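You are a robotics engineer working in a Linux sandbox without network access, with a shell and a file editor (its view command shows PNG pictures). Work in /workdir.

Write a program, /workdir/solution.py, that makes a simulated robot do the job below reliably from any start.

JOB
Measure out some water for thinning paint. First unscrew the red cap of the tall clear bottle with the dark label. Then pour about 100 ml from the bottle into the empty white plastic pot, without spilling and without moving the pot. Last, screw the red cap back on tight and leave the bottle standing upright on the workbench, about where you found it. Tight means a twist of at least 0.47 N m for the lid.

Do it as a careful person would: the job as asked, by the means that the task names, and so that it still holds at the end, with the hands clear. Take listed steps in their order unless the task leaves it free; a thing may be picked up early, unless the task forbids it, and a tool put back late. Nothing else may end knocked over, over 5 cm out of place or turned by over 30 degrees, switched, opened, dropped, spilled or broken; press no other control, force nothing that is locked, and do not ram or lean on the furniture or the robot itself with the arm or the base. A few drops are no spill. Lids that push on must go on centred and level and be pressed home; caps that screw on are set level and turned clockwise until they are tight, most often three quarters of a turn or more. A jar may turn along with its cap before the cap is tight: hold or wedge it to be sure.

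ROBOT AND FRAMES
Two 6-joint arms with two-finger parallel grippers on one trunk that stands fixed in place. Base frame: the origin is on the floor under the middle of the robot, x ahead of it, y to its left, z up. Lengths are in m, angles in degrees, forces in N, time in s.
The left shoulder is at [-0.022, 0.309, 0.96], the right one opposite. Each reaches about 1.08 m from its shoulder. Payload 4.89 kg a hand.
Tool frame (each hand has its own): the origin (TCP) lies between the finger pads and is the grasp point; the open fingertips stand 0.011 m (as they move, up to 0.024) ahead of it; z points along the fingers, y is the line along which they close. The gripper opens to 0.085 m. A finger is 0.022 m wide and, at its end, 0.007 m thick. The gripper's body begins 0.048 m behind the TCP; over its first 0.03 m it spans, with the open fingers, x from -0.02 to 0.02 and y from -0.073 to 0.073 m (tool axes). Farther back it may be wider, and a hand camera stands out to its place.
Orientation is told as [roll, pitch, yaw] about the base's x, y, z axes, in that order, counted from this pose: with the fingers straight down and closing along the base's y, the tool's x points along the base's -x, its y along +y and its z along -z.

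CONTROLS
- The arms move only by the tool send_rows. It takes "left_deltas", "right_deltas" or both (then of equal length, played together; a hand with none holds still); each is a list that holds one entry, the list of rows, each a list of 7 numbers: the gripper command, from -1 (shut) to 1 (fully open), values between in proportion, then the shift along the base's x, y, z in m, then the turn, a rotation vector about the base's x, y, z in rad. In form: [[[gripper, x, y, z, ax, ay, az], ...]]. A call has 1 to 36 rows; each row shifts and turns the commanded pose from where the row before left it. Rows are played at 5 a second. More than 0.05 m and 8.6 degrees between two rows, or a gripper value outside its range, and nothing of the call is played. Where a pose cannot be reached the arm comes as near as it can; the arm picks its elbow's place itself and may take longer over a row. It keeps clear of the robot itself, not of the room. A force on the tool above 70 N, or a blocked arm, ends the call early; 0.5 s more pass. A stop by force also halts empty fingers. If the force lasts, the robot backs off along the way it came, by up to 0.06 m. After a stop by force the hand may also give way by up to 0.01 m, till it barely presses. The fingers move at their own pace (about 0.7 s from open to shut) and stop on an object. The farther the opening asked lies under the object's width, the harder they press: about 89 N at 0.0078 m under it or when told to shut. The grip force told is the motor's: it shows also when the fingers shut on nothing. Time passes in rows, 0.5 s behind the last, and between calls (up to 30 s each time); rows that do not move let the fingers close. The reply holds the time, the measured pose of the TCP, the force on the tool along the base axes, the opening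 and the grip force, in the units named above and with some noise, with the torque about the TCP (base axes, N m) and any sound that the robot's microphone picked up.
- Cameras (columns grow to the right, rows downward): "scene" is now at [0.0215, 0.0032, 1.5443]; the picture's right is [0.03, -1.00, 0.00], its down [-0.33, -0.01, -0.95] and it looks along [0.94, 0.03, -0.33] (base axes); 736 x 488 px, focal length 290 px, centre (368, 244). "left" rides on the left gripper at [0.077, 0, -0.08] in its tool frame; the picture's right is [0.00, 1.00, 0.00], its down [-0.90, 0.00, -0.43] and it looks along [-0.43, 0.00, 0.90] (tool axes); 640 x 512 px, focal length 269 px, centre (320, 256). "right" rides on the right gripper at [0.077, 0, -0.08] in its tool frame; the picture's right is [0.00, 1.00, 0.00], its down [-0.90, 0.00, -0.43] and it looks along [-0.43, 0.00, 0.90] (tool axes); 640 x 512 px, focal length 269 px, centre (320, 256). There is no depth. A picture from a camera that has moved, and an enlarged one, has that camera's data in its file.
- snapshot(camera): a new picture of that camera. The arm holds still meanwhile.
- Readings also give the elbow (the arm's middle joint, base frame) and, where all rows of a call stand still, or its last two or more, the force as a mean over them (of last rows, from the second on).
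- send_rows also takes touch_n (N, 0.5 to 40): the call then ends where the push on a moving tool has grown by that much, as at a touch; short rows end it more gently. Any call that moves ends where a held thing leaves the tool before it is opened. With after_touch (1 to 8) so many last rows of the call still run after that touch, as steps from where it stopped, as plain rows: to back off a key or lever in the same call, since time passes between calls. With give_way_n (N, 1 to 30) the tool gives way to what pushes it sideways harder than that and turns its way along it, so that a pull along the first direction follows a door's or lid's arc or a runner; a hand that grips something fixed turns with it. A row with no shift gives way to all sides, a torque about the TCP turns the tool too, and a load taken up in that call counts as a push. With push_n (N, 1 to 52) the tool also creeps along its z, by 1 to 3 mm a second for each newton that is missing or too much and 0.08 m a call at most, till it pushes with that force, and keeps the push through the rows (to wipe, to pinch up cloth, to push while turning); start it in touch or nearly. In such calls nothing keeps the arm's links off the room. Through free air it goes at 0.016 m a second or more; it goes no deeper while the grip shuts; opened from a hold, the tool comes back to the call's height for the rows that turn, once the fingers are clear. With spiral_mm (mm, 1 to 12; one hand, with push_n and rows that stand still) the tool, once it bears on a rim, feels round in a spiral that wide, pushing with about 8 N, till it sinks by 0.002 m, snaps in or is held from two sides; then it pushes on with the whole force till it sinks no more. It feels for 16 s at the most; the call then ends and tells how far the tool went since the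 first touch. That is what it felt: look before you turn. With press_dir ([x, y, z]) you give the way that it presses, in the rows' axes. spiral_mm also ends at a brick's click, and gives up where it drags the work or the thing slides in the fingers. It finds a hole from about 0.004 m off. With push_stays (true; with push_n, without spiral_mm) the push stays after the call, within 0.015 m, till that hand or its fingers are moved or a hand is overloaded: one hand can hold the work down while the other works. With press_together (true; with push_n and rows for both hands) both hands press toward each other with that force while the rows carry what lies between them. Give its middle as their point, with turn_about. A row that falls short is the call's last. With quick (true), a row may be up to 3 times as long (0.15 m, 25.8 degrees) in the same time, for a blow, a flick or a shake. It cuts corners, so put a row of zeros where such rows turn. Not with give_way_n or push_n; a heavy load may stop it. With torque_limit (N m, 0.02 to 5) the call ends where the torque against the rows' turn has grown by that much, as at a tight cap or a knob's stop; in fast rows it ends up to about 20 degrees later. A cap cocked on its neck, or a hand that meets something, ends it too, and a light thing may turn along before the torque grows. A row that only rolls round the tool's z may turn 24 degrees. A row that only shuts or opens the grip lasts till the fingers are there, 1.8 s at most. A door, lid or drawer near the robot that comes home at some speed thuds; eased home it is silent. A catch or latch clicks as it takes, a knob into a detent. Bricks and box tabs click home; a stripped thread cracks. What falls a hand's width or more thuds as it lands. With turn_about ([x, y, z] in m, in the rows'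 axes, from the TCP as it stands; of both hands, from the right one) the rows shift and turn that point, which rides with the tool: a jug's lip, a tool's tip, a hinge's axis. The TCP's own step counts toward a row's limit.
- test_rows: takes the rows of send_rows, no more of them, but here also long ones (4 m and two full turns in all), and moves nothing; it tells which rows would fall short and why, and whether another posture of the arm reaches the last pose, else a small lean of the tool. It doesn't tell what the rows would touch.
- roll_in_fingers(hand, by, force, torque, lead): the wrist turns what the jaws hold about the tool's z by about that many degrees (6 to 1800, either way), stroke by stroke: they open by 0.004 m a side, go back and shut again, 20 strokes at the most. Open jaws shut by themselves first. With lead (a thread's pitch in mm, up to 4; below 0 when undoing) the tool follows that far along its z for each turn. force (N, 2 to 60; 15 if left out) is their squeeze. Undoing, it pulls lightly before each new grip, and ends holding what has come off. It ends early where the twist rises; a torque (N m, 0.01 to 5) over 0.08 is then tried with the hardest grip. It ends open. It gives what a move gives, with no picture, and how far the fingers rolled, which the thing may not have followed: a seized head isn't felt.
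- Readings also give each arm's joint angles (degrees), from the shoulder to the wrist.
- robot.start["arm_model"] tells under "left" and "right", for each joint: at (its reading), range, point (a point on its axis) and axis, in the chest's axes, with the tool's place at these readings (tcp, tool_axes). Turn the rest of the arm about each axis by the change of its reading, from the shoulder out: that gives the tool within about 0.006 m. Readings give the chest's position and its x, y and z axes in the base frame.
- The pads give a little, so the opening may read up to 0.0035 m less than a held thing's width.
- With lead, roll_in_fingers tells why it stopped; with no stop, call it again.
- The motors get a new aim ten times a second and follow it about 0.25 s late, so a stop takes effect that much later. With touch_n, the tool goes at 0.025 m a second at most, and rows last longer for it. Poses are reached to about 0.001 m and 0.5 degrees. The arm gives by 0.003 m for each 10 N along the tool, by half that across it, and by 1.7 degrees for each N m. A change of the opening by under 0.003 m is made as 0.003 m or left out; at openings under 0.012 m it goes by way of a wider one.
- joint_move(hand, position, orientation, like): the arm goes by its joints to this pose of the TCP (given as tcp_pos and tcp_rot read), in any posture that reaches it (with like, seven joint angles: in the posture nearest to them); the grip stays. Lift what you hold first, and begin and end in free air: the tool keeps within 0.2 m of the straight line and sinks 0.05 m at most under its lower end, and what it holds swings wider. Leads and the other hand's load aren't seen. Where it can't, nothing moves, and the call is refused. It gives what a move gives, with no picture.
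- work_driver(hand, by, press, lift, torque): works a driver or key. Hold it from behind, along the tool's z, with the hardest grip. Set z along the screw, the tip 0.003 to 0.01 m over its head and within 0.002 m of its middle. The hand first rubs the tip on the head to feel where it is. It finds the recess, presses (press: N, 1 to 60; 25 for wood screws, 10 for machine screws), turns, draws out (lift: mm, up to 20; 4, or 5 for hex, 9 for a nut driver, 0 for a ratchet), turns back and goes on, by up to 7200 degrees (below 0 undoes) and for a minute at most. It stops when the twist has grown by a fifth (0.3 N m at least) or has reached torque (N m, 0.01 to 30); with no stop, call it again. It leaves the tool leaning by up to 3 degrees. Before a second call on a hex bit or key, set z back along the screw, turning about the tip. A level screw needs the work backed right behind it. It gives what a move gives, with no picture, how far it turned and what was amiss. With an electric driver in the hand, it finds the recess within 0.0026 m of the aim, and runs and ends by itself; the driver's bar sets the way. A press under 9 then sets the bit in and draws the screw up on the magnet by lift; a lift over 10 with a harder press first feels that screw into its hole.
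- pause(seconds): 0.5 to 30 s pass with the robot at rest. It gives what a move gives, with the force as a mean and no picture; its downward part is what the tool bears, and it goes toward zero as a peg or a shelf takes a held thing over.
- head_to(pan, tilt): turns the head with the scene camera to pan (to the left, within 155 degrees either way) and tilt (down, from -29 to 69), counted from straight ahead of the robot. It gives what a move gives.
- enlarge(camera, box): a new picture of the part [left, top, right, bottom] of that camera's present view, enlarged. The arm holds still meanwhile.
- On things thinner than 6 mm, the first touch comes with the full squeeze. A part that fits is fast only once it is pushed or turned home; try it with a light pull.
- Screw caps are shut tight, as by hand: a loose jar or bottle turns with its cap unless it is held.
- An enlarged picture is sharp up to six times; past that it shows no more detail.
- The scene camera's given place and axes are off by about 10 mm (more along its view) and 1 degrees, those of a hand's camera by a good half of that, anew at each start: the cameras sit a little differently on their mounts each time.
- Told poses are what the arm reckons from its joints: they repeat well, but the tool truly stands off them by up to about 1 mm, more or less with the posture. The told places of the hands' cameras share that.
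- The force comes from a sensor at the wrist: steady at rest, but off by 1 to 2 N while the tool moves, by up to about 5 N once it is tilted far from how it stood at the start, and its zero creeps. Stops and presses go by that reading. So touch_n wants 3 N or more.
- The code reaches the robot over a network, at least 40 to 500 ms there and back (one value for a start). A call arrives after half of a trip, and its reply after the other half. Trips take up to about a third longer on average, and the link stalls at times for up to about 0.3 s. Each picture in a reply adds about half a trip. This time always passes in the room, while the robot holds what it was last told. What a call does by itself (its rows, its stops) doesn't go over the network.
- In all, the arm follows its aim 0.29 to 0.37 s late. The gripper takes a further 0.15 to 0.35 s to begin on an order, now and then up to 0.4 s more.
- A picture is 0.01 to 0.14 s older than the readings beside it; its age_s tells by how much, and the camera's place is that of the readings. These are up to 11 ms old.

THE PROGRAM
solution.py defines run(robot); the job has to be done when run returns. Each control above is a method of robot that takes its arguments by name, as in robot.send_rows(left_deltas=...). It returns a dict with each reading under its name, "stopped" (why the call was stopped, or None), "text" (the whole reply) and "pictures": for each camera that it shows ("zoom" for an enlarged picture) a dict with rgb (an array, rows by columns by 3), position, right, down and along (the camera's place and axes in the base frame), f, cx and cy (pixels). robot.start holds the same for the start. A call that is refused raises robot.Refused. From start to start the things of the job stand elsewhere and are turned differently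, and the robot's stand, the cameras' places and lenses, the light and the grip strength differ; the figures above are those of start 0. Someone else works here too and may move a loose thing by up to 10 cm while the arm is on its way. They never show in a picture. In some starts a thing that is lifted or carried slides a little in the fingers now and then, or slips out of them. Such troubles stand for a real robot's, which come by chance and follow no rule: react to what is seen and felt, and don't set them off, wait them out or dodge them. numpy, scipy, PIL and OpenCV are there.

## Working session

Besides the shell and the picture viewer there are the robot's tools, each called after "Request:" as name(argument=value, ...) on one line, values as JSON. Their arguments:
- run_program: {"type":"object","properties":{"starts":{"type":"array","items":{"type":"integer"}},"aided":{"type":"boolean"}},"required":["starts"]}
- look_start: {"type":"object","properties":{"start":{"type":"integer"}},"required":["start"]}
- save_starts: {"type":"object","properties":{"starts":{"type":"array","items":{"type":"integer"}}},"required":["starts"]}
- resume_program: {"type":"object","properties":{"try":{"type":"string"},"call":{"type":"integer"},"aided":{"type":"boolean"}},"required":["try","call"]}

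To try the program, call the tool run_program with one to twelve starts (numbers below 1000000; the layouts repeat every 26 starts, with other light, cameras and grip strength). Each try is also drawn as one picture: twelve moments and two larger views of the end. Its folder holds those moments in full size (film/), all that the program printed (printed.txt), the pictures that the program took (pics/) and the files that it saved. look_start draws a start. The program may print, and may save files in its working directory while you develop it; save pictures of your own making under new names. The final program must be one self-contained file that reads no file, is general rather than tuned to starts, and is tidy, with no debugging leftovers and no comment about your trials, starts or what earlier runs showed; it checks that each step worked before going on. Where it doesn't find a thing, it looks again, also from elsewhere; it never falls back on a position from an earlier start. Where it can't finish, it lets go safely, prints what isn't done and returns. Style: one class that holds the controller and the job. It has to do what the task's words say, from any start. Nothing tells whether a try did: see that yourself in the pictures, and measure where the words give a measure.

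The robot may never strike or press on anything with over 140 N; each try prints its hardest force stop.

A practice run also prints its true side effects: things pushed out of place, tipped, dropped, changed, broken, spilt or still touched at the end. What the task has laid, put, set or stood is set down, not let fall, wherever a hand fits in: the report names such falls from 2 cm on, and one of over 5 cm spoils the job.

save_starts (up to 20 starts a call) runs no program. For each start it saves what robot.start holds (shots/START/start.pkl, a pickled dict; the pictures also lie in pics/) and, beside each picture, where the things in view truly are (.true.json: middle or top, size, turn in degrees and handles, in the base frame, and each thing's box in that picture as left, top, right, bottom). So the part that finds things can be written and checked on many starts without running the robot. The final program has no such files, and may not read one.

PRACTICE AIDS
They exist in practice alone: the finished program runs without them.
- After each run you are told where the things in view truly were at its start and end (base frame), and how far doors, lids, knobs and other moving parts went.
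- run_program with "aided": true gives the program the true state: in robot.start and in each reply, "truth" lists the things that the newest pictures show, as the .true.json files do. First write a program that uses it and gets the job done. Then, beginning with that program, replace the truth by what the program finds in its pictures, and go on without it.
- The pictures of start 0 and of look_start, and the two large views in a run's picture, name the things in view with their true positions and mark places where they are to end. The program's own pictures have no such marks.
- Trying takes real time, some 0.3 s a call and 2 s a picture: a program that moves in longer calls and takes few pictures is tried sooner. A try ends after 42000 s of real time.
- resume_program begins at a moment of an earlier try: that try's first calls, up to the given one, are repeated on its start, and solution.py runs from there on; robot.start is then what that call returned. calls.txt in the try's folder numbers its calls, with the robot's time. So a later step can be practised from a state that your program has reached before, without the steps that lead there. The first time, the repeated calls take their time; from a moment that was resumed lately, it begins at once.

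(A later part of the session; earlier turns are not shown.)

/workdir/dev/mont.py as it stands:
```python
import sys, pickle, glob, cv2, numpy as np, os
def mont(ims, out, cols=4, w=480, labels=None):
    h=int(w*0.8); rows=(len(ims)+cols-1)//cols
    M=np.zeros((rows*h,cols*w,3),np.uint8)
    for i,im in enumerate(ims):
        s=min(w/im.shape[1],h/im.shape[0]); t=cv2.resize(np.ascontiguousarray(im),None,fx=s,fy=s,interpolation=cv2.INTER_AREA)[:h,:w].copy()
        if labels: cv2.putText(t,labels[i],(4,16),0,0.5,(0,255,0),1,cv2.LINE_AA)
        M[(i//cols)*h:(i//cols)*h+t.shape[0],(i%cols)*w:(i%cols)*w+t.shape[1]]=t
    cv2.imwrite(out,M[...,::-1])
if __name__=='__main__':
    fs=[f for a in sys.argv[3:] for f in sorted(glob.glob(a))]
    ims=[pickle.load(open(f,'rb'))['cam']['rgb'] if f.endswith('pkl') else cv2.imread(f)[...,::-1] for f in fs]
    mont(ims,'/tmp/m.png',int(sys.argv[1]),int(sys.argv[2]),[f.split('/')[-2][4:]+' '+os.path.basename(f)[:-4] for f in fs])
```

```bash
cd /workdir; sed -n 420,760p dev/main.py
```

```text
        place, rating = self.search_bench(pic, rate)
        return place if rating > 0.1 else None

    def find_pot(self, pic):
        """A round mouth, bluer than the wood all round, over an evenly pale wall; or None."""
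        green, blue, dark = self.against_bench(pic)
        grey = cv2.GaussianBlur(self.greyness(pic), (0, 0), 1.0)
        uneven = np.hypot(*np.gradient(cv2.GaussianBlur(dark, (0, 0), 1.0)))
        pale = ((dark < 1.3) & (green < 0.25) & (blue > -0.08) & (uneven < 0.1)).astype(np.float32)
        rim = self.circles((POT_HEIGHT, POT_RADIUS))
        inside = self.circles((POT_HEIGHT, 0.025), (0.025, 0.022))[::5]

        def rate(middle, shifts):
            points, normals = self.outline(pic, middle + rim, count=32)
            quarters = [self.contrast(pic, grey, p, n, shifts, 2.0)
                        for p, n in zip(np.split(points, 4), np.split(normals, 4))]
            paleness = self.sample(pale, self.project(pic, middle + inside + shifts[:, None])).mean(1)
            return np.sort(quarters, axis=0)[:3].mean(0) * paleness ** 2

        place, rating = self.search_bench(pic, rate)
        return place if rating > 0.7 else None

    def survey(self, *things):
        """Find the named things with the scene camera, turning the head as needed."""
        missing = list(things)
        for pan, radius in ((-8, 0.45), (10, 0.3), (-8, 0.3), (-26, 0.3), (24, 0.3), (-38, 0.3)):
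            self.call("head_to", pan=pan, tilt=32)
            self.views.pop("scene", None)
            pic = self.picture("scene", np.array([0.88, 0.88 * np.tan(np.radians(pan)), BENCH + 0.09]), radius)
            for thing in list(missing):
                place = self.find_bottle(pic) if thing == "bottle" else self.find_pot(pic)
                if place is not None:
                    setattr(self, thing, place)
                    missing.remove(thing)
            if not missing:
                return
        raise RuntimeError(f"the {' and the '.join(missing)} could not be found")

    def clear_places(self, pic, places):
        """Those of the places round which a scene picture shows bare bench."""
        green, blue, dark = self.against_bench(pic)
        bare = ((np.abs(green) < 0.12) & (np.abs(blue) < 0.25) & (dark < 0.9)).astype(np.float32)
        patch = self.circles((0, 0.02), (0, 0.04), (0, 0.055))
        return places[self.sample(bare, self.project(pic, places[:, None] + patch)).mean(1) > 0.93]

    # ---------------------------------------------------------------- handling the bottle

    def sight_bottle(self, hand, pic=None, reach=0.015):
        """Look at the cap, or the label if that is off, and correct the bottle's place. Tells whether it was seen."""
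        guess = self.bottle + (CAP_HEIGHT if self.capped else LABEL_TOP) * UP
        if self.capped:
            pic = pic or self.picture(hand, guess, 0.03 + reach)
            top = self.fit_cap(pic, guess, self.sight_spans(pic, guess, 0.015 + reach, reach, 0.012))
        else:
            top = self.fit_label(pic or self.picture(hand), guess, (0.01 + reach) * np.eye(3)[:2])
        if top is None or abs(top[2] - guess[2]) > 0.012:
            return False
        self.bottle = np.r_[top[:2], BENCH]
        return True

    def face_bottle(self, hand, heading, back, above):
        axes = self.level(heading)
        self.move(hand, self.bottle + (GRIP_HEIGHT + above) * UP - back * axes[:, 2], axes, stride=0.04)

    def look_from_afar(self, hand, heading):
        """Come up to the bottle and see where it and the pot really are. Tells whether the bottle was seen."""
        self.face_bottle(hand, heading, 0.24, 0.06)
        pic = self.picture(hand) if hand in self.calibrated else self.calibrate(hand)
        self.update_pot(pic, 0.05)
        return self.sight_bottle(hand, pic, 0.07) and self.sight_bottle(hand)

    def grasp(self, hand, heading):
        """Take the bottle where it stands, after a last look. Tells whether the jaws have it."""
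        self.face_bottle(hand, heading, 0.11, 0.025)
        if hand not in self.calibrated:
            self.calibrate(hand)
        if not self.sight_bottle(hand):
            return False
        self.face_bottle(hand, heading, 0.075, 0.0)
        self.move(hand, self.bottle + GRIP_HEIGHT * UP, self.level(heading), stride=0.02)
        self.holder = hand
        self.set_jaws(hand, ON_BOTTLE)
        if self.readings[hand + "_gripper_width"] < ON_BOTTLE + 0.0012:
            self.release(heading)
        return self.holder is not None

    def release(self, heading):
        """Let go of the standing bottle and draw the hand back."""
        hand, self.holder = self.holder, None
        self.set_jaws(hand, OPEN)
        self.face_bottle(hand, heading, 0.11, 0.025)

    def grasp_again(self, hand, heading):
        for _ in range(3):
            if self.grasp(hand, heading):
                return
            self.look_from_afar(hand, heading)
        raise RuntimeError("the bottle could not be taken up again")

    def lift(self, heading):
        """Lift the grasped bottle; take it anew if its weight does not come onto the hand."""
        hand = self.holder
        for _ in range(4):
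            standing = self.force(hand)[2]
            self.move(hand, self.bottle + (GRIP_HEIGHT + CARRY_LIFT) * UP, stride=0.01)
            if standing - self.force(hand)[2] > 1.5 and self.readings[hand + "_grip_force"] > 8:
                return
            self.release(heading)
            self.grasp_again(hand, heading)
        raise RuntimeError("the bottle keeps slipping out of the fingers")

    def carry(self, position, axes):
        """Carry the bottle upright to a pose, over the pot if that is in the way."""
        hand = self.holder
        here = self.pose(hand)[0]
        if self.gap(self.pot, here, position) < POT_RADIUS + BODY_RADIUS + 0.03:
            height = BENCH + POT_HEIGHT + GRIP_HEIGHT + CARRY_LIFT
            self.move(hand, np.r_[here[:2], height])
            self.move(hand, np.r_[position[:2], height], axes, stride=0.025)
        self.move(hand, position, axes, stride=0.025)
        if self.readings[hand + "_gripper_width"] < ON_BOTTLE + 0.0008 and self.readings[hand + "_grip_force"] < 5:
            self.holder = None
            raise RuntimeError("the bottle has left the fingers")

    def set_down(self, place, heading):
        """Stand the bottle at a place, by touch since it may hang lower than it was taken, and let go."""
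        hand = self.holder
        self.carry(place + (GRIP_HEIGHT + CARRY_LIFT) * UP, self.level(heading))
        hanging = self.force(hand)[2]
        for _ in range(4):
            above = self.pose(hand)[0][2] - BENCH - GRIP_HEIGHT
            if above < 0.003 or not self.lower(hand, above + 0.004) or self.force(hand)[2] > hanging + 2:
                break
        self.bottle = place
        self.release(heading)

    def take_from_bench(self):
        """Grasp the bottle where it was found, with the left hand if that reaches it. Returns the heading."""
        for _ in range(5):
            plans = ((hand, self.heading_to(hand, self.bottle)) for hand in ("left", "right"))
            hand, heading = next((plan for plan in plans if plan[1] is not None), ("right", 0))
            if hand == "right":
                self.swing(hand, *self.ready_pose(hand), SIDE_POSTURE)
            seen = self.look_from_afar(hand, heading)
            heading = self.heading_to(hand, self.bottle)
            if seen and heading is not None and self.grasp(hand, heading):
                return heading
            self.rest(hand)
            if not seen or heading is not None:
                self.survey("bottle", "pot")
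        raise RuntimeError("the bottle could not be grasped")

    def choose_stand(self):
        """A bare place between bottle and pot that both hands reach, with the right hand's heading for it."""
        cap = self.bottle + CAP_HEIGHT * UP
        pic = self.picture("scene", np.array([cap, self.pot]), 0.17)
        seen = self.fit_cap(pic, cap, 0.045 * np.array([pic["right"], pic["down"]]))
        if seen is not None:
            pic["position"] = pic["position"] + cap - seen    # the hand knows better where the cap is
        self.update_pot(pic, 0.12)
        shoulder = self.chest + self.arms["left"]["point"][0]

        def cost(place):
            ahead, aside, _ = np.abs(place - self.pot)
            return 10 * max(0, np.linalg.norm((place - shoulder)[:2]) - 0.96) + 5 * max(0, 0.21 - aside) + 4 * ahead

        places = np.array([self.pot + [ahead, -aside, 0]
                           for ahead in (-0.045, -0.02, 0.0, 0.03) for aside in np.arange(0.14, 0.27, 0.02)])
        for place in sorted(self.clear_places(pic, places), key=cost):
            heading = self.heading_to("right", place)
            if heading is not None and self.heading_to("left", place + [0.005, -0.005, 0]) is not None:
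                return place, heading
        raise RuntimeError("there is no free place that both hands reach")

    def take_bottle(self):
        """Find bottle and pot, get the bottle into the left hand and lift it."""
        self.rest("right")
        self.rest("left")
        self.survey("bottle", "pot")
        heading = self.take_from_bench()
        self.home = (self.bottle, heading)
        if self.holder == "right":
            place, fetch_heading = self.choose_stand()
            self.lift(heading)
            self.set_down(place, fetch_heading)
            self.fetch_heading = fetch_heading
            self.rest("right")
            self.look_from_afar("left", self.heading_to("left", place))
            heading = self.heading_to("left", self.bottle)
            if heading is None:
                raise RuntimeError("the left hand does not reach the bottle")
            self.grasp_again("left", heading)
        self.stand = (self.bottle, heading)
        self.lift(heading)

    def put_back(self):
        """Stand the bottle where it was found and see that it is there."""
        if self.holder == "left":
            self.return_to_stand()
        hand = "left"
        if self.fetch_heading is not None:
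            self.rest("left")
            self.lay_cap_down()
            self.swing("right", *self.ready_pose("right"), SIDE_POSTURE)
            self.look_from_afar("right", self.fetch_heading)
            self.grasp_again("right", self.fetch_heading)
            self.lift(self.fetch_heading)
        if self.holder == "right":
            hand = "right"
            self.set_down(*self.home)
        stands = self.sight_bottle(hand) and np.linalg.norm(self.bottle - self.home[0]) < 0.05
        self.rest(hand)
        if not stands:
            raise RuntimeError("the bottle is not seen standing where it was found")

    def held_label(self):
        """Where the middle of the label's upper edge is in the left hand's tool frame."""
        for _ in range(2):
            tcp, axes = self.pose("left")
            label = self.fit_label(self.picture("left"), tcp, axes.T * [[0.027], [0.003], [0.018]])
            if label is not None:
                return axes.T @ (label - tcp) * [1, 0, 1]
            self.move("left", tcp + 0.01 * UP, self.turned(UP, 10) @ axes)
        raise RuntimeError("the bottle is not seen in the fingers")

    def has_slid(self):
        """Whether the bottle has slid far in the left hand."""
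        rise, _, ahead = self.held_label() - [LABEL_TOP - GRIP_HEIGHT, 0, 0]
        return rise < -0.015 or abs(ahead) > 0.009

    def return_to_stand(self):
        """Stand the bottle where the left hand took it, keeping clear of a pot that has been moved near."""
        place, heading = self.stand
        room = np.linalg.norm(place - self.pot)
        if room < 0.125:
            place = self.pot + (place - self.pot) * 0.125 / room
        if self.gap(self.pot, place - 0.45 * self.level(heading)[:, 2], place) < 0.12:
            other = self.heading_to("left", place)
            heading = heading if other is None else other
        self.stand = (place, heading)
        self.set_down(place, heading)

    def take_anew(self):
        """Get a fresh grip on the bottle by way of the bench."""
        self.return_to_stand()
        self.grasp_again("left", self.stand[1])
        self.lift(self.stand[1])

    # ---------------------------------------------------------------- the cap

    def look_both_ways(self, locate, half_turn):
        """Locate something under the right hand from opposite sides, so that the camera's errors cancel.

        `locate()` returns the camera's place and the thing's, or None. The hand ends half a turn on.
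        """
        first = locate()
        self.spin(half_turn)
        second = locate()
        if first is None or second is None:
            return None
        height = (first[1][2] + second[1][2]) / 2
        return np.mean([eye + (place - eye) * (height - eye[2]) / (place[2] - eye[2])
                        for eye, place in (first, second)], axis=0)

    def locate_cap(self, guess):
        pic = self.picture("right", guess, 0.05)
        place = self.fit_cap(pic, guess, self.sight_spans(pic, guess, 0.035, 0.022))
        return None if place is None else (pic["position"], place)

    def held_cap(self, pic=None):
        """Where the cap is in the right hand's tool frame; or None."""
        tcp, axes = self.pose("right")
        guess = tcp + 0.012 * axes[:, 2]
        pic = pic or self.picture("right", guess, 0.04)
        place = self.fit_cap(pic, guess, self.sight_spans(pic, guess, 0.015, 0.01))
        return None if place is None else axes.T @ (place - tcp)

    def locate_ring(self, guess):
        """See the ring of the open neck from above, past the cap in the fingers."""
        tcp, axes = self.pose("right")
        pic = self.picture("right", np.array([guess, tcp + 0.012 * axes[:, 2]]), 0.03)
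        red, cap = self.redness(pic), self.held_cap(pic)
        if cap is None:
            return None
        hidden = self.project(pic, tcp + axes @ cap + 1.15 * self.circles(*CAP_PROFILE))
        cv2.fillConvexPoly(red, cv2.convexHull(hidden.astype(np.int32)), 0)
        ring = self.circles((0.0018, RING_RADIUS), (-0.0018, RING_RADIUS))
        place, score = self.fit(pic, red, [ring], guess, self.sight_spans(pic, guess, 0.015, 0.015),
                                seen=lambda _, normals: normals[:, 1] < 0.1)
        return (pic["position"], place) if score > 0.4 else None

    def straighten(self, top):
        """Pitch the left hand if the bottle's top, seen at `top`, leans in the fingers. Tells whether it did."""
        label = self.held_label()
        tcp, axes = self.pose("left")
        upward = top - tcp - axes @ label
        lean = np.degrees(np.arctan2(upward @ self.unit(axes[:, 2] * [1, 1, 0]), upward[2]))
        if abs(lean) < 3:
            return False
        self.move("left", tcp, self.turned(axes[:, 1], 0.8 * lean) @ axes)
        return True

    def find_cap(self):
        """Bring the open right hand over the held bottle and locate its cap."""
        label = self.held_label()
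        tcp, axes = self.pose("left")
        guess = tcp + axes @ label + (CAP_HEIGHT - LABEL_TOP) * UP
        for attempt in range(4):
            self.move("right", guess + (0.07 + 0.01 * attempt) * UP, FINGERS_DOWN, stride=0.045)
            if attempt == 0:
                self.calibrate("right")
            cap = self.look_both_ways(lambda: self.locate_cap(guess), 180)
            self.spin(-180)
            if cap is not None and (attempt >= 2 or not self.straighten(cap)):
                return cap
        raise RuntimeError("the cap is not seen on the bottle")

    def turn_cap_off(self):
        """Undo the cap under the right hand and lift it clear. Tells whether the fingers have it."""
        for _ in range(3):
            stopped = self.call("roll_in_fingers", hand="right", by=-900, force=30, lead=-THREAD_LEAD)["stopped"]
            if stopped:
                break
        tcp, axes = self.pose("right")
        self.cap_in_hand = "still held" in (stopped or "")
        self.set_jaws("right", ON_CAP if self.cap_in_hand else OPEN)
        cap = self.held_cap()
        self.move("right", tcp + CAP_HOVER * UP, stride=0.008)
        self.cap_in_hand = (self.cap_in_hand and cap is not None and self.held_cap() is not None
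                            and self.readings["right_gripper_width"] > ON_CAP + 0.002)
        if self.cap_in_hand:
            self.capped = False
            self.parting = {"tcp": tcp, "axes": axes, "cap": cap}
        return self.cap_in_hand

    def right_yaw(self):
        """The right hand's turn about the vertical, within the half turn that it works in."""
        return (self.readings["right_tcp_rot"][2] + 90) % 360 - 90

    def unscrew(self):
        """Take the cap off, note how cap and neck stood, and hold the cap aside."""
```

```bash
cd /workdir; sed -n 760,1100p dev/main.py
```

```text
        """Take the cap off, note how cap and neck stood, and hold the cap aside."""
        self.carry(CAP_STATION, self.level(CAP_STATION_HEADING))
        for _ in range(3):
            cap = self.find_cap()
            self.move("right", cap + 0.045 * UP, FINGERS_DOWN)
            self.move("right", cap + 0.0165 * UP, stride=0.012, within=0.0005)
            if self.turn_cap_off():
                break
            self.set_jaws("right", OPEN)
            self.spin(-self.right_yaw())
        else:
            raise RuntimeError("the cap did not come off")
        guess = cap - (CAP_HEIGHT - RING_HEIGHT) * UP
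        ring = self.look_both_ways(lambda: self.locate_ring(guess), -180)
        self.parting["ring"] = guess if ring is None else ring
        self.stand_aside()

    def stand_aside(self):
        self.move("right", np.r_[CAP_STATION[:2] + [-0.05, -0.22], self.pose("right")[0][2]])

    def seat_cap(self):
        """Line the cap up with the neck and set it on. Tells whether it went all the way down."""
        parting = self.parting
        label = self.held_label()
        tcp, axes = self.pose("left")
        guess = tcp + axes @ label + (RING_HEIGHT - LABEL_TOP) * UP
        self.move("right", np.r_[self.pose("right")[0][:2], guess[2] + 0.085])
        self.move("right", parting["tcp"] + guess - parting["ring"] + CAP_HOVER * UP,
                  self.turned(UP, 180) @ parting["axes"])
        ring = self.look_both_ways(lambda: self.locate_ring(guess), 180)
        cap = self.held_cap()
        if ring is not None and cap is not None and not self.straighten(ring):
            aim = parting["tcp"] + ring - parting["ring"] - parting["axes"] @ ((cap - parting["cap"]) * [1, 0, 1])
            self.move("right", aim + 0.014 * UP, parting["axes"], stride=0.012, within=0.0003)
            if self.lower("right", 0.036):
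                now = self.held_cap()
                depth = aim[2] - self.pose("right")[0][2] + (0 if now is None else now[2] - cap[2])
                if depth < 0.003:
                    self.play("right", [np.zeros(6)] * 5, push_n=5, spiral_mm=3)
                    depth = aim[2] - self.pose("right")[0][2]
                if 0.003 <= depth < 0.015:
                    return True
            self.move("right", self.pose("right")[0] + CAP_HOVER * UP, stride=0.01)
        self.spin(-180)
        return False

    def tighten(self):
        """Turn the seated cap home. Tells whether it came tight, and only after a fair length of thread."""
        turned = 0.0
        for _ in range(3):
            reply = self.call("roll_in_fingers", hand="right", by=720, force=30, lead=THREAD_LEAD, torque=TWIST)
            turned += abs(reply["fingers rolled"])
            if reply["stopped"]:
                break
        self.cap_in_hand = False
        self.opening["right"] = 0.05
        return "rose to the torque" in (reply["stopped"] or "") and turned > 150

    def screw_on(self):
        """Put the cap back on tight; one that binds early is taken off and set on afresh."""
        for attempt in range(4):
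            if attempt or self.has_slid():
                self.take_anew()
            self.carry(CAP_STATION, self.level(CAP_STATION_HEADING))
            if not any(self.seat_cap() for _ in range(4)):
                self.stand_aside()
                continue
            tight = self.tighten()
            self.capped = True
            self.set_jaws("right", OPEN)
            self.move("right", self.pose("right")[0] + 0.06 * UP)
            self.spin(-self.right_yaw())
            if tight:
                self.stand_aside()
                return
            self.unscrew()
        raise RuntimeError("the cap did not go on tight")

    def lay_cap_down(self):
        """Lay a cap that could not be put back on the bench, beside the bottle."""
        if not self.cap_in_hand:
            return
        place = self.stand[0] + [-0.02, -0.14, 0.07]
        self.spin(180 - self.right_yaw())
        for pitch in (85, 70, 55, 40):
            axes = self.turned([0, 1, 0], pitch) @ FINGERS_AHEAD
            if self.joints_for("right", place + [0.02, 0, 0], axes, self.readings["right_joint angles"]) is not None:
                self.move("right", place + [-0.16, 0, 0.1], axes)
                self.move("right", place)
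                self.lower("right", 0.07)
                self.set_jaws("right", 0.05)
                self.cap_in_hand = False
                self.move("right", place)
                self.move("right", place + [-0.16, 0, 0.1])
                self.set_jaws("right", OPEN)
                return
        raise RuntimeError("the right hand finds no place for the cap")

    # ---------------------------------------------------------------- pouring

    @staticmethod
    def volumes(tilt, heads):
        """The ml in the bottle when, at a tilt, the water stands at these heights over the lip."""
        sin, cos = np.sin(np.radians(tilt)), np.cos(np.radians(tilt))
        heights = np.arange(0.001, MOUTH_HEIGHT, 0.002)
        radii = np.interp(heights, *np.array(BOTTLE_INSIDE).T)
        axis = MOUTH_RADIUS * sin - (MOUTH_HEIGHT - heights) * cos
        cut = np.clip((np.reshape(heads, (-1, 1)) - axis) / sin / radii, -1, 1)
        return (radii ** 2 * (np.arccos(-cut) + cut * np.sqrt(1 - cut ** 2))).sum(1) * 0.002 * 1e6

    def tilt_for(self, volume, head):
        """The tilt at which this volume stands at this height over the lip."""
        tilts = np.arange(100.0, 39.0, -1.0)
        return float(np.interp(volume, [self.volumes(tilt, head)[0] for tilt in tilts], tilts))

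    def drained(self, contents, tilts, seconds):
        """What is left of the guessed contents after a time in which the tilt goes from tilts[0] to tilts[1].

        The lip is taken as a round weir.
        """
        heads = np.linspace(0, 0.03, 31)
        count = max(int(np.ceil(seconds / 0.05)), 1)
        for i in range(count):
            if i == 0 or tilts[0] != tilts[1]:
                table = self.volumes(tilts[0] + (tilts[1] - tilts[0]) * (i + 0.5) / count, heads)
            flow = 0.65 * self.openness * (1000 * np.interp(contents, table, heads)) ** 1.8
            contents = contents - flow * max(seconds, 0) / count
        return contents

    @staticmethod
    def pour_height(tilt, lip):
        """The lowest TCP height at a tilt that keeps the lip over the rim, and bottle and hand off the bench."""
        sin, cos = np.sin(np.radians(tilt)), np.cos(np.radians(tilt))
        return BENCH + max(POT_HEIGHT + 0.018 + MOUTH_RADIUS * sin - lip * cos,
                           (MOUTH_HEIGHT - lip + 0.02) * cos + BODY_RADIUS * sin + 0.02,
                           0.09 * sin + 0.02 * cos)

    def tilt(self):
        return np.degrees(np.arccos(np.clip(self.pose("left")[1][2, 0], -1, 1)))

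    def tilt_to(self, goal, lip, stride):
        """Roll the left hand to a tilt in steps of at most `stride` degrees. Returns how long the steps take."""
        tcp, axes = self.pose("left")
        tilts = np.linspace(self.tilt(), goal, int(np.ceil(abs(goal - self.tilt()) / stride + 1e-6)) + 1)
        heights = np.r_[tcp[2], [self.pour_height(tilt, lip) for tilt in tilts[1:]]]
        axis = self.unit(axes[:, 2] * [1, 1, 0])
        stopped = self.play("left", [np.r_[rise * UP, np.radians(turn) * axis]
                                     for rise, turn in zip(np.diff(heights), np.diff(tilts))])
        if stopped:
            raise RuntimeError(f"tilting the bottle was stopped ({stopped})")
        return 0.2 * (len(tilts) - 1)

    def pour_heading(self):
        """A heading from which the left hand reaches the pot with the bottle's foot toward the free side."""
        for heading in (0, 10, 20, -10, 30, -20):
            axes = self.level(heading)
            if np.isfinite(self.strain("left", self.pot + 0.1 * UP - 0.12 * axes[:, 1] + 0.02 * axes[:, 2], axes)):
                return heading
        raise RuntimeError("the left hand does not reach the pot")

    def face_pot(self):
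        """Carry the bottle to where the left camera sees the pot beside it. Returns the hand's level axes."""
        axes = self.level(self.pour_heading())
        self.carry(self.pot + 0.185 * UP - 0.14 * axes[:, 2] - 0.18 * axes[:, 1], axes)
        return axes

    def look_at_pot(self):
        """Measure where the pot is. Returns the hand's level axes."""
        for _ in range(5):
            axes = self.face_pot()
            shift = self.update_pot(self.picture("left", self.pot + POT_HEIGHT * UP, 0.11), 0.05)
            if shift < 0.015:
                return axes
            if np.isinf(shift):
                self.survey("pot")
        raise RuntimeError("the pot is not seen from the hand")

    def look_into_pot(self):
        """Lean the left hand so that its camera looks down into the pot. Returns the ml seen there, or None."""
        level = self.level(self.pour_heading())
        for roll, pitch in ((35, 25), (42, 18)):
            axes = self.turned(level[:, 1], -pitch) @ self.turned(level[:, 2], roll) @ level
            middle = self.pot + 0.06 * UP
            self.move("left", middle - axes @ [0.026, 0.168, 0.13], axes, stride=0.02)
            pic = self.picture("left", middle, 0.085)
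            water = self.fit_water(pic) if self.update_pot(pic, 0.02) < 0.02 else None
            if water is not None:
                return water
        return None

    def pot_from_head(self):
        return self.fit_pot(self.picture("scene", self.pot + POT_HEIGHT * UP, 0.13), 0.07)

    def line_up(self):
        """Bring the mouth over the pot, tilted but not yet pouring. Returns how far the lip is from the TCP."""
        for _ in range(6):
            axes = self.look_at_pot()
            if self.has_slid():
                self.take_anew()
                continue
            before = self.pot_from_head()
            label = self.held_label()
            lip = label[0] + MOUTH_HEIGHT - LABEL_TOP
            place = self.pot - (lip + 0.012) * axes[:, 1] - label[2] * axes[:, 2]
            self.move("left", np.r_[place[:2], self.pour_height(0, lip) + 0.01], axes, stride=0.025)
            self.tilt_to(45, lip, 5)
            after = self.pot_from_head()
            if before is None or (after is not None and np.linalg.norm(after - before) < 0.01):
                return lip
            self.tilt_to(0, lip, 5)
        raise RuntimeError("the bottle could not be lined up with the pot")

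    def pour(self, amount, lip):
        """Let about `amount` ml run out and tilt back. Returns the estimate of what ran out.

        The wrist tells weight changes only while the arm is still. So the bottle is tilted in a few steps,
        and the readings between them rate the guesses at fill and flow, which bridge the moves.
        """
        at_first, tilt, clock = self.contents, self.tilt(), self.readings["time"]
        earlier_misfit, zeros, force, trip = self.misfit, [], np.zeros(3), 0.5

        def run_on(until, to_tilt):
            nonlocal tilt, clock
            self.contents = self.drained(self.contents, (tilt, to_tilt), until - clock)
            tilt, clock = to_tilt, max(clock, until)

        def step_to(goal, stride):
            duration = self.tilt_to(goal, lip, stride)
            arrival = self.readings["time"] - 0.5 + ARM_LAG
            run_on(arrival - duration, tilt)
            run_on(arrival, self.tilt())

        for _ in range(150):
            weights = np.exp((self.misfit.min() - self.misfit) / 2)
            weights /= weights.sum()
            # What is out if the bottle is tilted back at once, or only after one more reading.
            soon = self.drained(self.contents, (tilt, tilt), self.readings["time"] - clock + trip + ARM_LAG + 0.1)
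            later = self.drained(soon, (tilt, tilt), trip + 0.5)
            out = [weights @ (at_first - left) for left in (soon, later)]
            if out[1] >= amount:
                time.sleep(float(np.interp(amount, out, [0, trip + 0.5])))
                break

            order = np.argsort(self.contents)
            fullest = self.contents[order][np.searchsorted(np.cumsum(weights[order]), 0.97)]
            goal = min(self.tilt_for(weights @ at_first - amount, 0.002 + 2.5e-5 * amount),
                       self.tilt_for(fullest, GENTLE_HEAD), 97)
            trickling = (out[1] - out[0]) / (trip + 0.5) < 4
            if goal > tilt + 0.5 and trickling and (len(zeros) >= 6 or tilt < 50):
                step_to(goal, 2.5)
                earlier_misfit, zeros = self.misfit, []
                continue

            asked, before, force = self.readings["time"], force, self.force("left")
            trip = min(self.readings["time"] - asked - 0.5, trip + 0.2)
            if np.linalg.norm((force - before)[:2]) > 0.13:    # the arm has stirred, and the sensor's zero with it
                earlier_misfit, zeros = self.misfit, []
            run_on(self.readings["time"] - 0.25, tilt)
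            zeros.append(force[2] + NEWTON_PER_ML * self.contents)
            self.misfit = earlier_misfit + len(zeros) * np.var(zeros, axis=0) / 0.03 ** 2

        step_to(tilt - 15, 5)
        return float(weights @ (at_first - self.contents))

    def measure_out(self):
        """Pour a little short, see what the pot holds, and top it up."""
        for goal in (FIRST_POUR, AMOUNT, AMOUNT, AMOUNT):
            lip = self.line_up()
            try:
                self.poured += self.pour(goal - self.poured, lip)
                self.force("left", 1.0)    # the last drops fall into the pot
                self.tilt_to(35, lip, 5)
                water = self.look_into_pot()
            finally:
                self.face_pot()
            if water is None:
                print("the waterline is not seen in the pot; going by the weight")
            else:
                self.poured = water
            if self.poured > AMOUNT - 6:
                break
        if abs(self.poured - AMOUNT) > 12:
            raise RuntimeError(f"the pot got {self.poured:.0f} ml")

    # ---------------------------------------------------------------- the job

    def attempt(self, name, step):
        """Do one step of the job; say so if it fails."""
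        try:
            step()
            return True
        except (RuntimeError, self.robot.Refused) as trouble:
            print(f"not done: {name}: {trouble}")
            return False

    def run(self):
        done = self.attempt("taking the bottle", self.take_bottle) and self.attempt("unscrewing", self.unscrew)
        if done:
            done = self.attempt("measuring out the water", self.measure_out)
        else:
            print("not done: measuring out the water")
        if self.cap_in_hand and self.holder:
            done &= self.attempt("screwing the cap on", self.screw_on)
        if self.home is not None:
            done &= self.attempt("standing the bottle back", self.put_back)
        if self.cap_in_hand:
            print("not done: the bottle is left open")
            self.attempt("laying the cap down", self.lay_cap_down)
        if done:
            print(f"done: {self.poured:.0f} ml poured, cap tight, bottle back in its place")


def run(robot):
    WaterMeasurer(robot).run()
```

```bash
cd /workdir; cat runs/012_start6/log.txt | cut -c1-200 | grep -v "pour pause\|   pour " | head -70; ls runs/012_start6 runs/012_start6/film; cat dev/patch.py | head -120
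```

```text
   6.0 find_bottle (pic) -> [ 924. -411.  910.] 
   6.0 find_pot (pic) -> [976.  48. 910.] 
  12.5    fit calibrate [ 683.2 -389.2 1091.5] moved [-2.5  0.5 -3.6] 0.93
  12.5    fit fit_pot [988.1  -0.9 910. ] moved [ 12.1 -48.9   0. ] 0.27
  12.5 fit_pot (pic,0.050) -> None 
  12.5    fit fit_cap [ 923.9 -399.8 1142.7] moved [-0.1 11.2 -2.3] 0.93
  12.5    fit fit_cap [ 916.4 -399.2 1143.4] moved [-7.5  0.6 -1.6] 0.9
  12.5 look_from_afar (right,-5) -> True B[915, -397, 1031]t0y-91 P[975, 60, 953]t0y-123 L[915, -397, 1145]t0y-91
  15.4    fit fit_cap [ 916.2 -398.2 1143.9] moved [-0.2  1.  -1.1] 0.82
  20.9 grasp (right,-5) -> True B[916, -398, 1032]t0y-91 P[975, 60, 953]t0y-123 L[916, -398, 1146]t0y-91
  20.9    fit fit_cap [ 916.8 -409.2 1148.5] moved [  0.6 -11.    3.5] 0.92
  20.9    fit fit_pot [973.3  58.9 910. ] moved [-2.7 10.9  0. ] 0.98
  20.9 fit_pot (pic,0.120) -> [973.3  58.9 910. ] 
  20.9 clear 28 of 28
  20.9 choose_stand () -> ([928.3 -81.1 910. ],10) 
  25.7 lift (-5) -> None B[917, -398, 1071]t0y-91 P[975, 60, 953]t0y-123 L[918, -399, 1185]t0y-91
  35.0     send_rows ['stopped in row 19 (right hand): the force on the tool changed by as much as was asked; the'] R [ 928.8  -81.5 1036.5] L [ 579.9  400.  1199.5]
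  35.0 lower (right,0.044) -> True 
  39.1 set_down ([928.3 -81.1 910. ],10) -> None B[929, -81, 1031]t0y-73 P[975, 60, 953]t0y-123 L[929, -81, 1145]t0y-73
  48.8    fit calibrate [ 702.9    3.9 1092. ] moved [-0.4  3.4 -2.5] 0.92
  48.8    fit fit_pot [973.3  59.2 910. ] moved [0.  0.4 0. ] 0.97
  48.8 fit_pot (pic,0.050) -> [973.3  59.2 910. ] 
  48.8    fit fit_cap [ 939.   -85.2 1144.3] moved [10.7 -4.  -0.7] 0.93
  48.8    fit fit_cap [ 929.1  -81.9 1144.9] moved [-9.9  3.3 -0.1] 0.9
  48.8 look_from_afar (left,-20) -> True B[929, -81, 1031]t0y-73 P[975, 60, 953]t0y-123 L[929, -81, 1145]t0y-73
  51.8    fit fit_cap [ 928.   -82.2 1145.2] moved [-1.1 -0.3  0.2] 0.79
  57.5 grasp (left,-20) -> True B[929, -81, 1032]t0y-73 P[975, 60, 953]t0y-123 L[930, -81, 1146]t0y-73
  61.9 lift (-20) -> None B[931, -81, 1071]t0y-73 P[975, 60, 953]t0y-123 L[931, -81, 1185]t0y-73
  65.8    fit fit_label [ 568.4  -97.4 1086.6] moved [-2.   2.5 11.7] 0.93
  65.8 held_label () -> [11.7 -0.  -3.2] 
  69.5    fit calibrate [ 566.   -97.9 1251.2] moved [-2.1  0.  -0.5] 0.83
  69.5    fit fit_cap [ 572.5  -95.9 1177.3] moved [ 4.1  1.5 -4.3] 0.88
  73.3    fit fit_cap [ 565.7  -96.9 1176.7] moved [-2.7  0.5 -4.9] 0.89
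  73.3 look_both_ways (f,180) -> [ 569.2  -96.4 1177. ] B[571, -99, 1065]t2y-95 P[975, 60, 953]t0y-123 L[569, -96, 1179]t2y-95
  76.5    fit fit_label [ 568.5  -97.7 1086.5] moved [-2.1  2.4 11.6] 0.92
  76.5 held_label () -> [11.6  0.  -3.2] 
  76.5 straighten ([ 569.2  -96.4 1177. ]) -> False 
 116.9     roll_in_fingers ['fingers rolled: -351.0', 'strokes: 4', 'stopped: it has come off its thread and is still held'] R [ 572.   -97.8 1203.3] L [ 570.7 -100.3 1075.3]
 118.4    fit fit_cap [ 564.8  -97.1 1185.3] moved [-6.7  0.4 -6. ] 0.69
 118.4 held_cap () -> [-6.7  0.4 18. ] 
 121.0    fit fit_cap [ 565.6  -97.2 1230. ] moved [-6.6  0.7 -6.1] 0.7
 121.0 held_cap () -> [-6.6  0.1 18.2] 
 121.0 turn_cap_off () -> True B[571, -99, 1066]t1y-95 P[975, 60, 953]t0y-123 L[571, -97, 1234]t1y-106
 121.0    fit fit_cap [ 565.7  -97.2 1230.1] moved [-6.4  0.7 -6. ] 0.7
 121.0 held_cap (pic) -> [-6.5  0.1 18.1] 
 121.0    fit locate_ring [ 569.7  -99.5 1169.2] moved [ 0.5 -3.1  7.2] 0.93
 124.5    fit fit_cap [ 567.9  -97.3 1239.2] moved [-4.5  0.7  3.2] 0.56
 124.5 held_cap (pic) -> [4.5 0.1 8.8] 
 124.5    fit locate_ring [ 571.   -97.5 1169.5] moved [ 1.8 -1.1  7.6] 0.9
 124.5 look_both_ways (f,-180) -> [ 570.5  -98.5 1169.4] B[571, -99, 1066]t1y-95 P[975, 60, 953]t0y-123 L[573, -98, 1234]t1y74
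 132.1    fit fit_pot [975.6  60.3 910. ] moved [2.3 1.1 0. ] 0.99
 132.1 fit_pot (pic,0.050) -> [975.6  60.3 910. ] 
 132.1    fit fit_label [ 831.3  240.8 1105.5] moved [-2.5 -0.  10.7] 0.85
 132.1 held_label () -> [10.7 -0.  -2.5] 
 132.1    fit fit_label [ 831.3  240.8 1105.5] moved [-2.5  0.  10.7] 0.84
 132.1 held_label () -> [10.7 -0.  -2.6] 
 132.1 has_slid () -> False 
 132.1    fit fit_pot [980.1  48.4 910. ] moved [  4.5 -11.9   0. ] 0.99
 132.1 fit_pot (pic,0.070) -> [980.1  48.4 910. ] 
 132.1    fit fit_label [ 831.3  240.8 1105.5] moved [-2.5  0.  10.7] 0.84
 132.1 held_label () -> [10.7 -0.  -2.6] 
 139.1    fit fit_pot [980.1  48.4 910. ] moved [  4.5 -11.9   0. ] 0.99
 139.1 fit_pot (pic,0.070) -> [980.1  48.4 910. ] 
 139.1 line_up () -> 0.114 
 169.9 pour (80.000,0.114) -> 74.492 
 176.0    fit fit_pot [975.4  59.5 910. ] moved [-0.2 -0.8  0. ] 0.99
 176.0 fit_pot (pic,0.020) -> [975.4  59.5 910. ] 
 176.0 fit_water (pic) -> 71.540 
 176.0 look_into_pot () -> 71.540 
 179.9    fit fit_pot [975.8  59.6 910. ] moved [0.4 0.1 0. ] 0.99
runs/012_start6:
calls.txt
film
film.png
level0.pkl
level1.pkl
log.txt
pics
printed.txt
solution.py
water176.pkl
water243.pkl

runs/012_start6/film:
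00_0s.png
01_13s.png
02_36s.png
03_55s.png
04_73s.png
05_125s.png
06_155s.png
07_186s.png
08_220s.png
09_259s.png
10_328s.png
11_366s.png


# ---- development logging
import pickle
DRY = __DRY__
W = WaterMeasurer
np.set_printoptions(precision=1, suppress=True, linewidth=200)
LOG = open('log.txt', 'w', buffering=1)
def fmt(v):
    if isinstance(v, np.ndarray): return str(np.round(v * 1000, 1)) if v.ndim == 1 else 'M'
    if isinstance(v, (tuple, list)): return '(' + ','.join(fmt(x) for x in v) + ')'
    if isinstance(v, dict): return 'pic'
    if callable(v): return 'f'
    if isinstance(v, float): return f'{v:.3f}'
    return str(v)
def log(s, *a): print(f"{s.readings['time']:6.1f}", *a, file=LOG)
def truth(s):
    o = []
    for t in s.readings.get('truth', []):
        k = {'deionised water bottle': 'B', 'lid': 'L', 'mixing pot': 'P'}.get(t['name'])
        if k: o.append(f"{k}{[round(v*1000) for v in t['centre']]}t{t['tilt']}y{t['yaw']:.0f}")
    return ' '.join(o)
def wrap(name, tr=False):
    f = getattr(W, name)
    def g(s, *a, **k):
        r = f(s, *a, **k)
        log(s, name, fmt(a)[:60], '->', fmt(r), truth(s) if tr else '')
        return r
    setattr(W, name, g)
for n in 'find_bottle find_pot fit_pot held_cap held_label has_slid fit_water look_into_pot straighten choose_stand lower pour line_up'.split(): wrap(n)
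for n in 'take_anew grasp lift set_down look_both_ways turn_cap_off seat_cap tighten put_back look_from_afar'.split(): wrap(n, True)
_fit = W.fit
def fit(s, pic, image, solids, place, spans, seen=None):
    p, sc = _fit(s, pic, image, solids, place, spans, seen)
    import sys
    log(s, '   fit', sys._getframe(1).f_code.co_name, fmt(p), 'moved', fmt(p - place), round(float(sc), 2))
    return p, sc
W.fit = fit
_call = W.call
def call(s, c, **k):
    r = _call(s, c, **k)
    extra = [l for l in r['text'].split('\n') if l and not l.startswith(('time', 'left', 'right', 'chest', 'head'))]
    if extra: log(s, '   ', c, [e[:90] for e in extra], 'R', fmt(s.pose('right')[0]), 'L', fmt(s.pose('left')[0]))
    if s.tilt() > 50 and abs(s.pose('left')[1][2, 2]) < 0.5: log(s, '   pour', c, round(s.tilt(), 2), r.get('left_mean force', ''), r['left_ft_torque'], r['left_tcp_pos'])
    return r
W.call = call
_cp = W.clear_places
def clear_places(s, pic, places):
    r = _cp(s, pic, places); log(s, 'clear', len(r), 'of', len(places)); return r
W.clear_places = clear_places
_fw = W.fit_water
def fit_water(s, pic):
    pickle.dump(dict(cam=pic, pot=s.pot), open(f'water{s.readings["time"]:.0f}.pkl', 'wb')); return _fw(s, pic)
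W.fit_water = fit_water
if DRY:
    def dry(s, amount, lip):
        s.tilt_to(70, lip, 2.5); s.picture('scene', s.pot + 0.1 * UP, 0.25)
        return 100.0
    W.pour = dry
else:
    def level_pic(s, name):
        label = s.held_label(); tcp, axes = s.pose('left')
        pickle.dump(dict(cam=s.picture('left', tcp + axes @ label - 0.015 * UP, 0.055), label=tcp + axes @ label, truth=s.readings.get('truth')), open(name, 'wb'))
    _look = W.look_at_pot
    def look_at_pot(s):
        r = _look(s)
        if s.poured == 0: level_pic(s, 'level0.pkl')
        return r
    W.look_at_pot = look_at_pot
    _mo = W.measure_out
    def measure_out(s):
        _mo(s); level_pic(s, 'level1.pkl')
    W.measure_out = measure_out
    _put = W.put_back
    def put_back(s):
        _put(s)
        s.move('left', s.pot + [-0.09, 0, 0.19], s.turned([0, 1, 0], 35) @ FINGERS_AHEAD)
        pickle.dump(dict(cam=s.picture('left', s.pot + 0.06 * UP, 0.065), pot=s.pot, truth=s.readings.get('truth')), open('after_hand.pkl', 'wb'))
        s.rest('left')
    W.put_back = put_back
```

```bash
cd /workdir; tail -22 runs/012_start6/calls.txt | cut -c1-260; cat runs/012_start6/printed.txt | cut -c1-300; ls runs/012_start6/pics | tail -8
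```

```text
183 332.7 s enlarge
184 334.2 s send_rows
185 336.0 s send_rows
186 338.2 s send_rows
187 339.4 s pause
188 341.8 s send_rows
189 343.0 s pause
190 346.5 s send_rows
191 347.7 s pause
192 348.9 s send_rows
193 350.2 s pause
194 351.4 s send_rows
195 352.7 s pause
196 353.9 s send_rows
197 355.1 s pause
198 356.3 s send_rows
199 357.5 s pause
200 358.7 s send_rows
201 360.2 s send_rows
202 360.4 s enlarge
203 362.8 s send_rows
204 366.1 s joint_move
not done: standing the bottle back: the bottle is not seen standing where it was found
212_right.json
212_right.png
213_zoom.json
213_zoom.png
215_zoom.json
215_zoom.png
235_zoom.json
235_zoom.png
```

View /workdir/runs/012_start6/film.png

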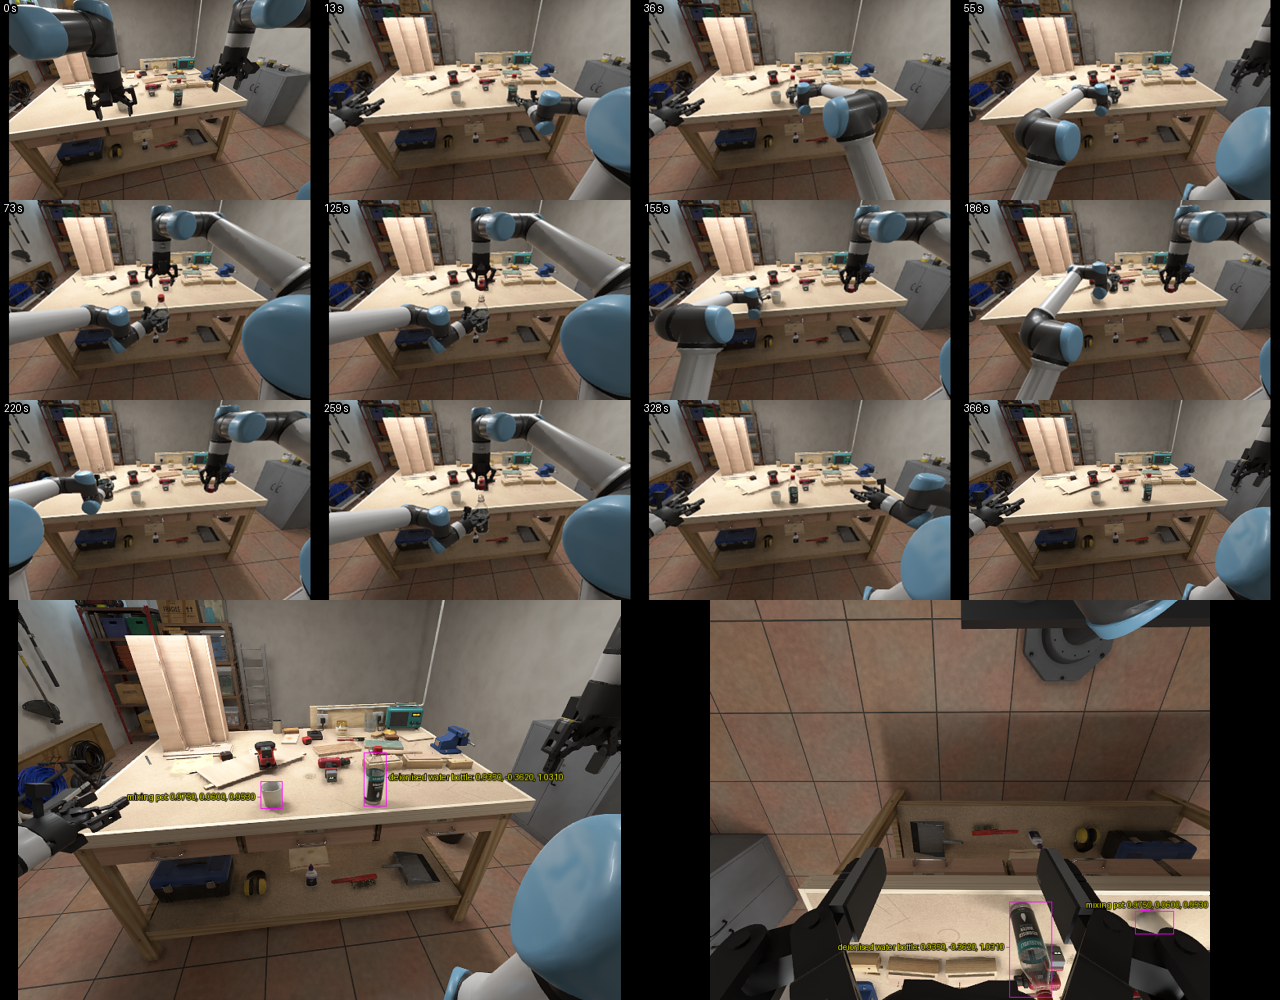

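```bash
cd /workdir; for s in 0 4 5 9 10 6; do echo "== $s"; grep -E " pour \(|look_into_pot|take_anew|straighten .*True|seat_cap|tighten|clear |has_slid \(\) -> True|rolled" runs/012_start$s/log.txt | cut -c1-130 | sed 's/roll_in_fingers//' ; done; grep -o "P\[[^L]*" runs/012_start0/log.txt | uniq -c
```

```text
== 0
  22.5 clear 28 of 28
 121.9      ['fingers rolled: -351.0', 'strokes: 4', 'stopped: it has come off its thread and is still held'] R [ 5
 177.7 pour (80.000,0.110) -> 76.131 
 183.7 look_into_pot () -> 71.540 
 203.3 pour (28.460,0.111) -> 25.809 
 209.4 look_into_pot () -> 95.231 
 234.6 seat_cap () -> True B[568, -98, 1057]t2y-155 P[867, 143, 953]t0y-50 L[565, -95, 1174]t2y-161
 253.4      ['fingers rolled: 251.0', 'strokes: 3', 'stopped: the twist at the wrist rose to the torque asked for']
 253.4 tighten () -> True B[566, -96, 1057]t0y-156 P[867, 143, 953]t0y-50 L[566, -96, 1171]t0y-72
== 4
  79.1      ['fingers rolled: -351.0', 'strokes: 4', 'stopped: it has come off its thread and is still held'] R [ 5
 133.4 pour (80.000,0.119) -> 77.693 
 139.4 look_into_pot () -> 72.511 
 156.8 pour (27.489,0.119) -> 24.170 
 162.7 look_into_pot () -> 92.225 
 180.4 pour (7.775,0.119) -> 6.607 
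 186.3 look_into_pot () -> 102.293 
 211.0 seat_cap () -> True B[571, -101, 1072]t0y-157 P[932, 177, 953]t0y19 L[571, -101, 1189]t0y-161
 229.8      ['fingers rolled: 250.0', 'strokes: 3', 'stopped: the twist at the wrist rose to the torque asked for']
 229.8 tighten () -> True B[570, -100, 1071]t0y-155 P[932, 177, 953]t0y19 L[571, -100, 1185]t0y-71
== 5
  73.8      ['fingers rolled: -351.0', 'strokes: 4', 'stopped: it has come off its thread and is still held'] R [ 5
 118.7 pour (80.000,0.118) -> 76.760 
 124.5 look_into_pot () -> 69.603 
 143.2 pour (30.397,0.116) -> 28.700 
 148.9 look_into_pot () -> 99.258 
 172.0 seat_cap () -> True B[570, -99, 1070]t0y-42 P[884, 211, 953]t0y157 L[571, -100, 1187]t1y-57
 190.5      ['fingers rolled: 251.0', 'strokes: 3', 'stopped: the twist at the wrist rose to the torque asked for']
 190.5 tighten () -> True B[568, -97, 1069]t1y-47 P[884, 211, 953]t0y157 L[569, -98, 1183]t1y28
== 9
  72.2      ['fingers rolled: -351.0', 'strokes: 4', 'stopped: it has come off its thread and is still held'] R [ 5
 120.1 pour (80.000,0.117) -> 76.530 
 126.1 look_into_pot () -> 59.996 
 146.4 pour (40.004,0.118) -> 38.802 
 152.4 look_into_pot () -> 97.241 
 179.2 seat_cap () -> True B[571, -101, 1069]t0y-12 P[808, 11, 953]t0y-110 L[571, -100, 1186]t0y-15
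 197.8      ['fingers rolled: 248.0', 'strokes: 3', 'stopped: the twist at the wrist rose to the torque asked for']
 197.8 tighten () -> True B[571, -100, 1068]t0y-12 P[808, 11, 953]t0y-110 L[570, -100, 1182]t0y75
== 10
  78.3      ['fingers rolled: -351.0', 'strokes: 4', 'stopped: it has come off its thread and is still held'] R [ 5
 134.3 pour (80.000,0.118) -> 77.667 
 140.4 look_into_pot () -> 85.262 
 157.8 pour (14.738,0.116) -> 13.692 
 163.7 look_into_pot () -> 97.241 
 196.3 seat_cap () -> True B[568, -98, 1059]t3y115 P[832, 221, 953]t0y133 L[565, -93, 1176]t3y97
 215.4      ['fingers rolled: 248.0', 'strokes: 3', 'stopped: the twist at the wrist rose to the torque asked for']
 215.4 tighten () -> True B[567, -96, 1058]t1y114 P[832, 221, 953]t0y133 L[566, -94, 1172]t1y-175
== 6
  20.9 clear 28 of 28
 116.9      ['fingers rolled: -351.0', 'strokes: 4', 'stopped: it has come off its thread and is still held'] R [ 5
 169.9 pour (80.000,0.114) -> 74.492 
 176.0 look_into_pot () -> 71.540 
 179.9 has_slid () -> True 
 214.6 take_anew () -> None B[933, -83, 1071]t0y-64 P[975, 60, 953]t0y-123 L[521, -320, 1234]t1y74
 237.0 pour (28.460,0.119) -> 26.693 
 243.0 look_into_pot () -> 95.231 
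 274.8 seat_cap () -> True B[570, -99, 1065]t2y-94 P[975, 60, 953]t0y-123 L[570, -95, 1182]t2y-109
 293.4      ['fingers rolled: 251.0', 'strokes: 3', 'stopped: the twist at the wrist rose to the torque asked for']
 293.4 tighten () -> True B[570, -98, 1065]t2y-95 P[975, 60, 953]t0y-123 L[568, -94, 1179]t2y-20
     10 P[867, 143, 953]t0y-51 
      8 P[867, 143, 953]t0y-50 
      1 P[867, 143, 953]t0y-50
```

```bash
cd /workdir; python3 dev/mont.py 4 320 'runs/012_start*/water*.pkl' 'runs/012_start*/after_hand.pkl'; ls runs/012_start*/water*.pkl runs/012_start*/after_hand.pkl | tr '\n' ' '
```

```text
runs/012_start0/after_hand.pkl runs/012_start0/water184.pkl runs/012_start0/water209.pkl runs/012_start10/after_hand.pkl runs/012_start10/water140.pkl runs/012_start10/water164.pkl runs/012_start4/after_hand.pkl runs/012_start4/water139.pkl runs/012_start4/water163.pkl runs/012_start4/water186.pkl runs/012_start5/after_hand.pkl runs/012_start5/water124.pkl runs/012_start5/water149.pkl runs/012_start6/water176.pkl runs/012_start6/water243.pkl runs/012_start9/after_hand.pkl runs/012_start9/water126.pkl runs/012_start9/water152.pkl 
```

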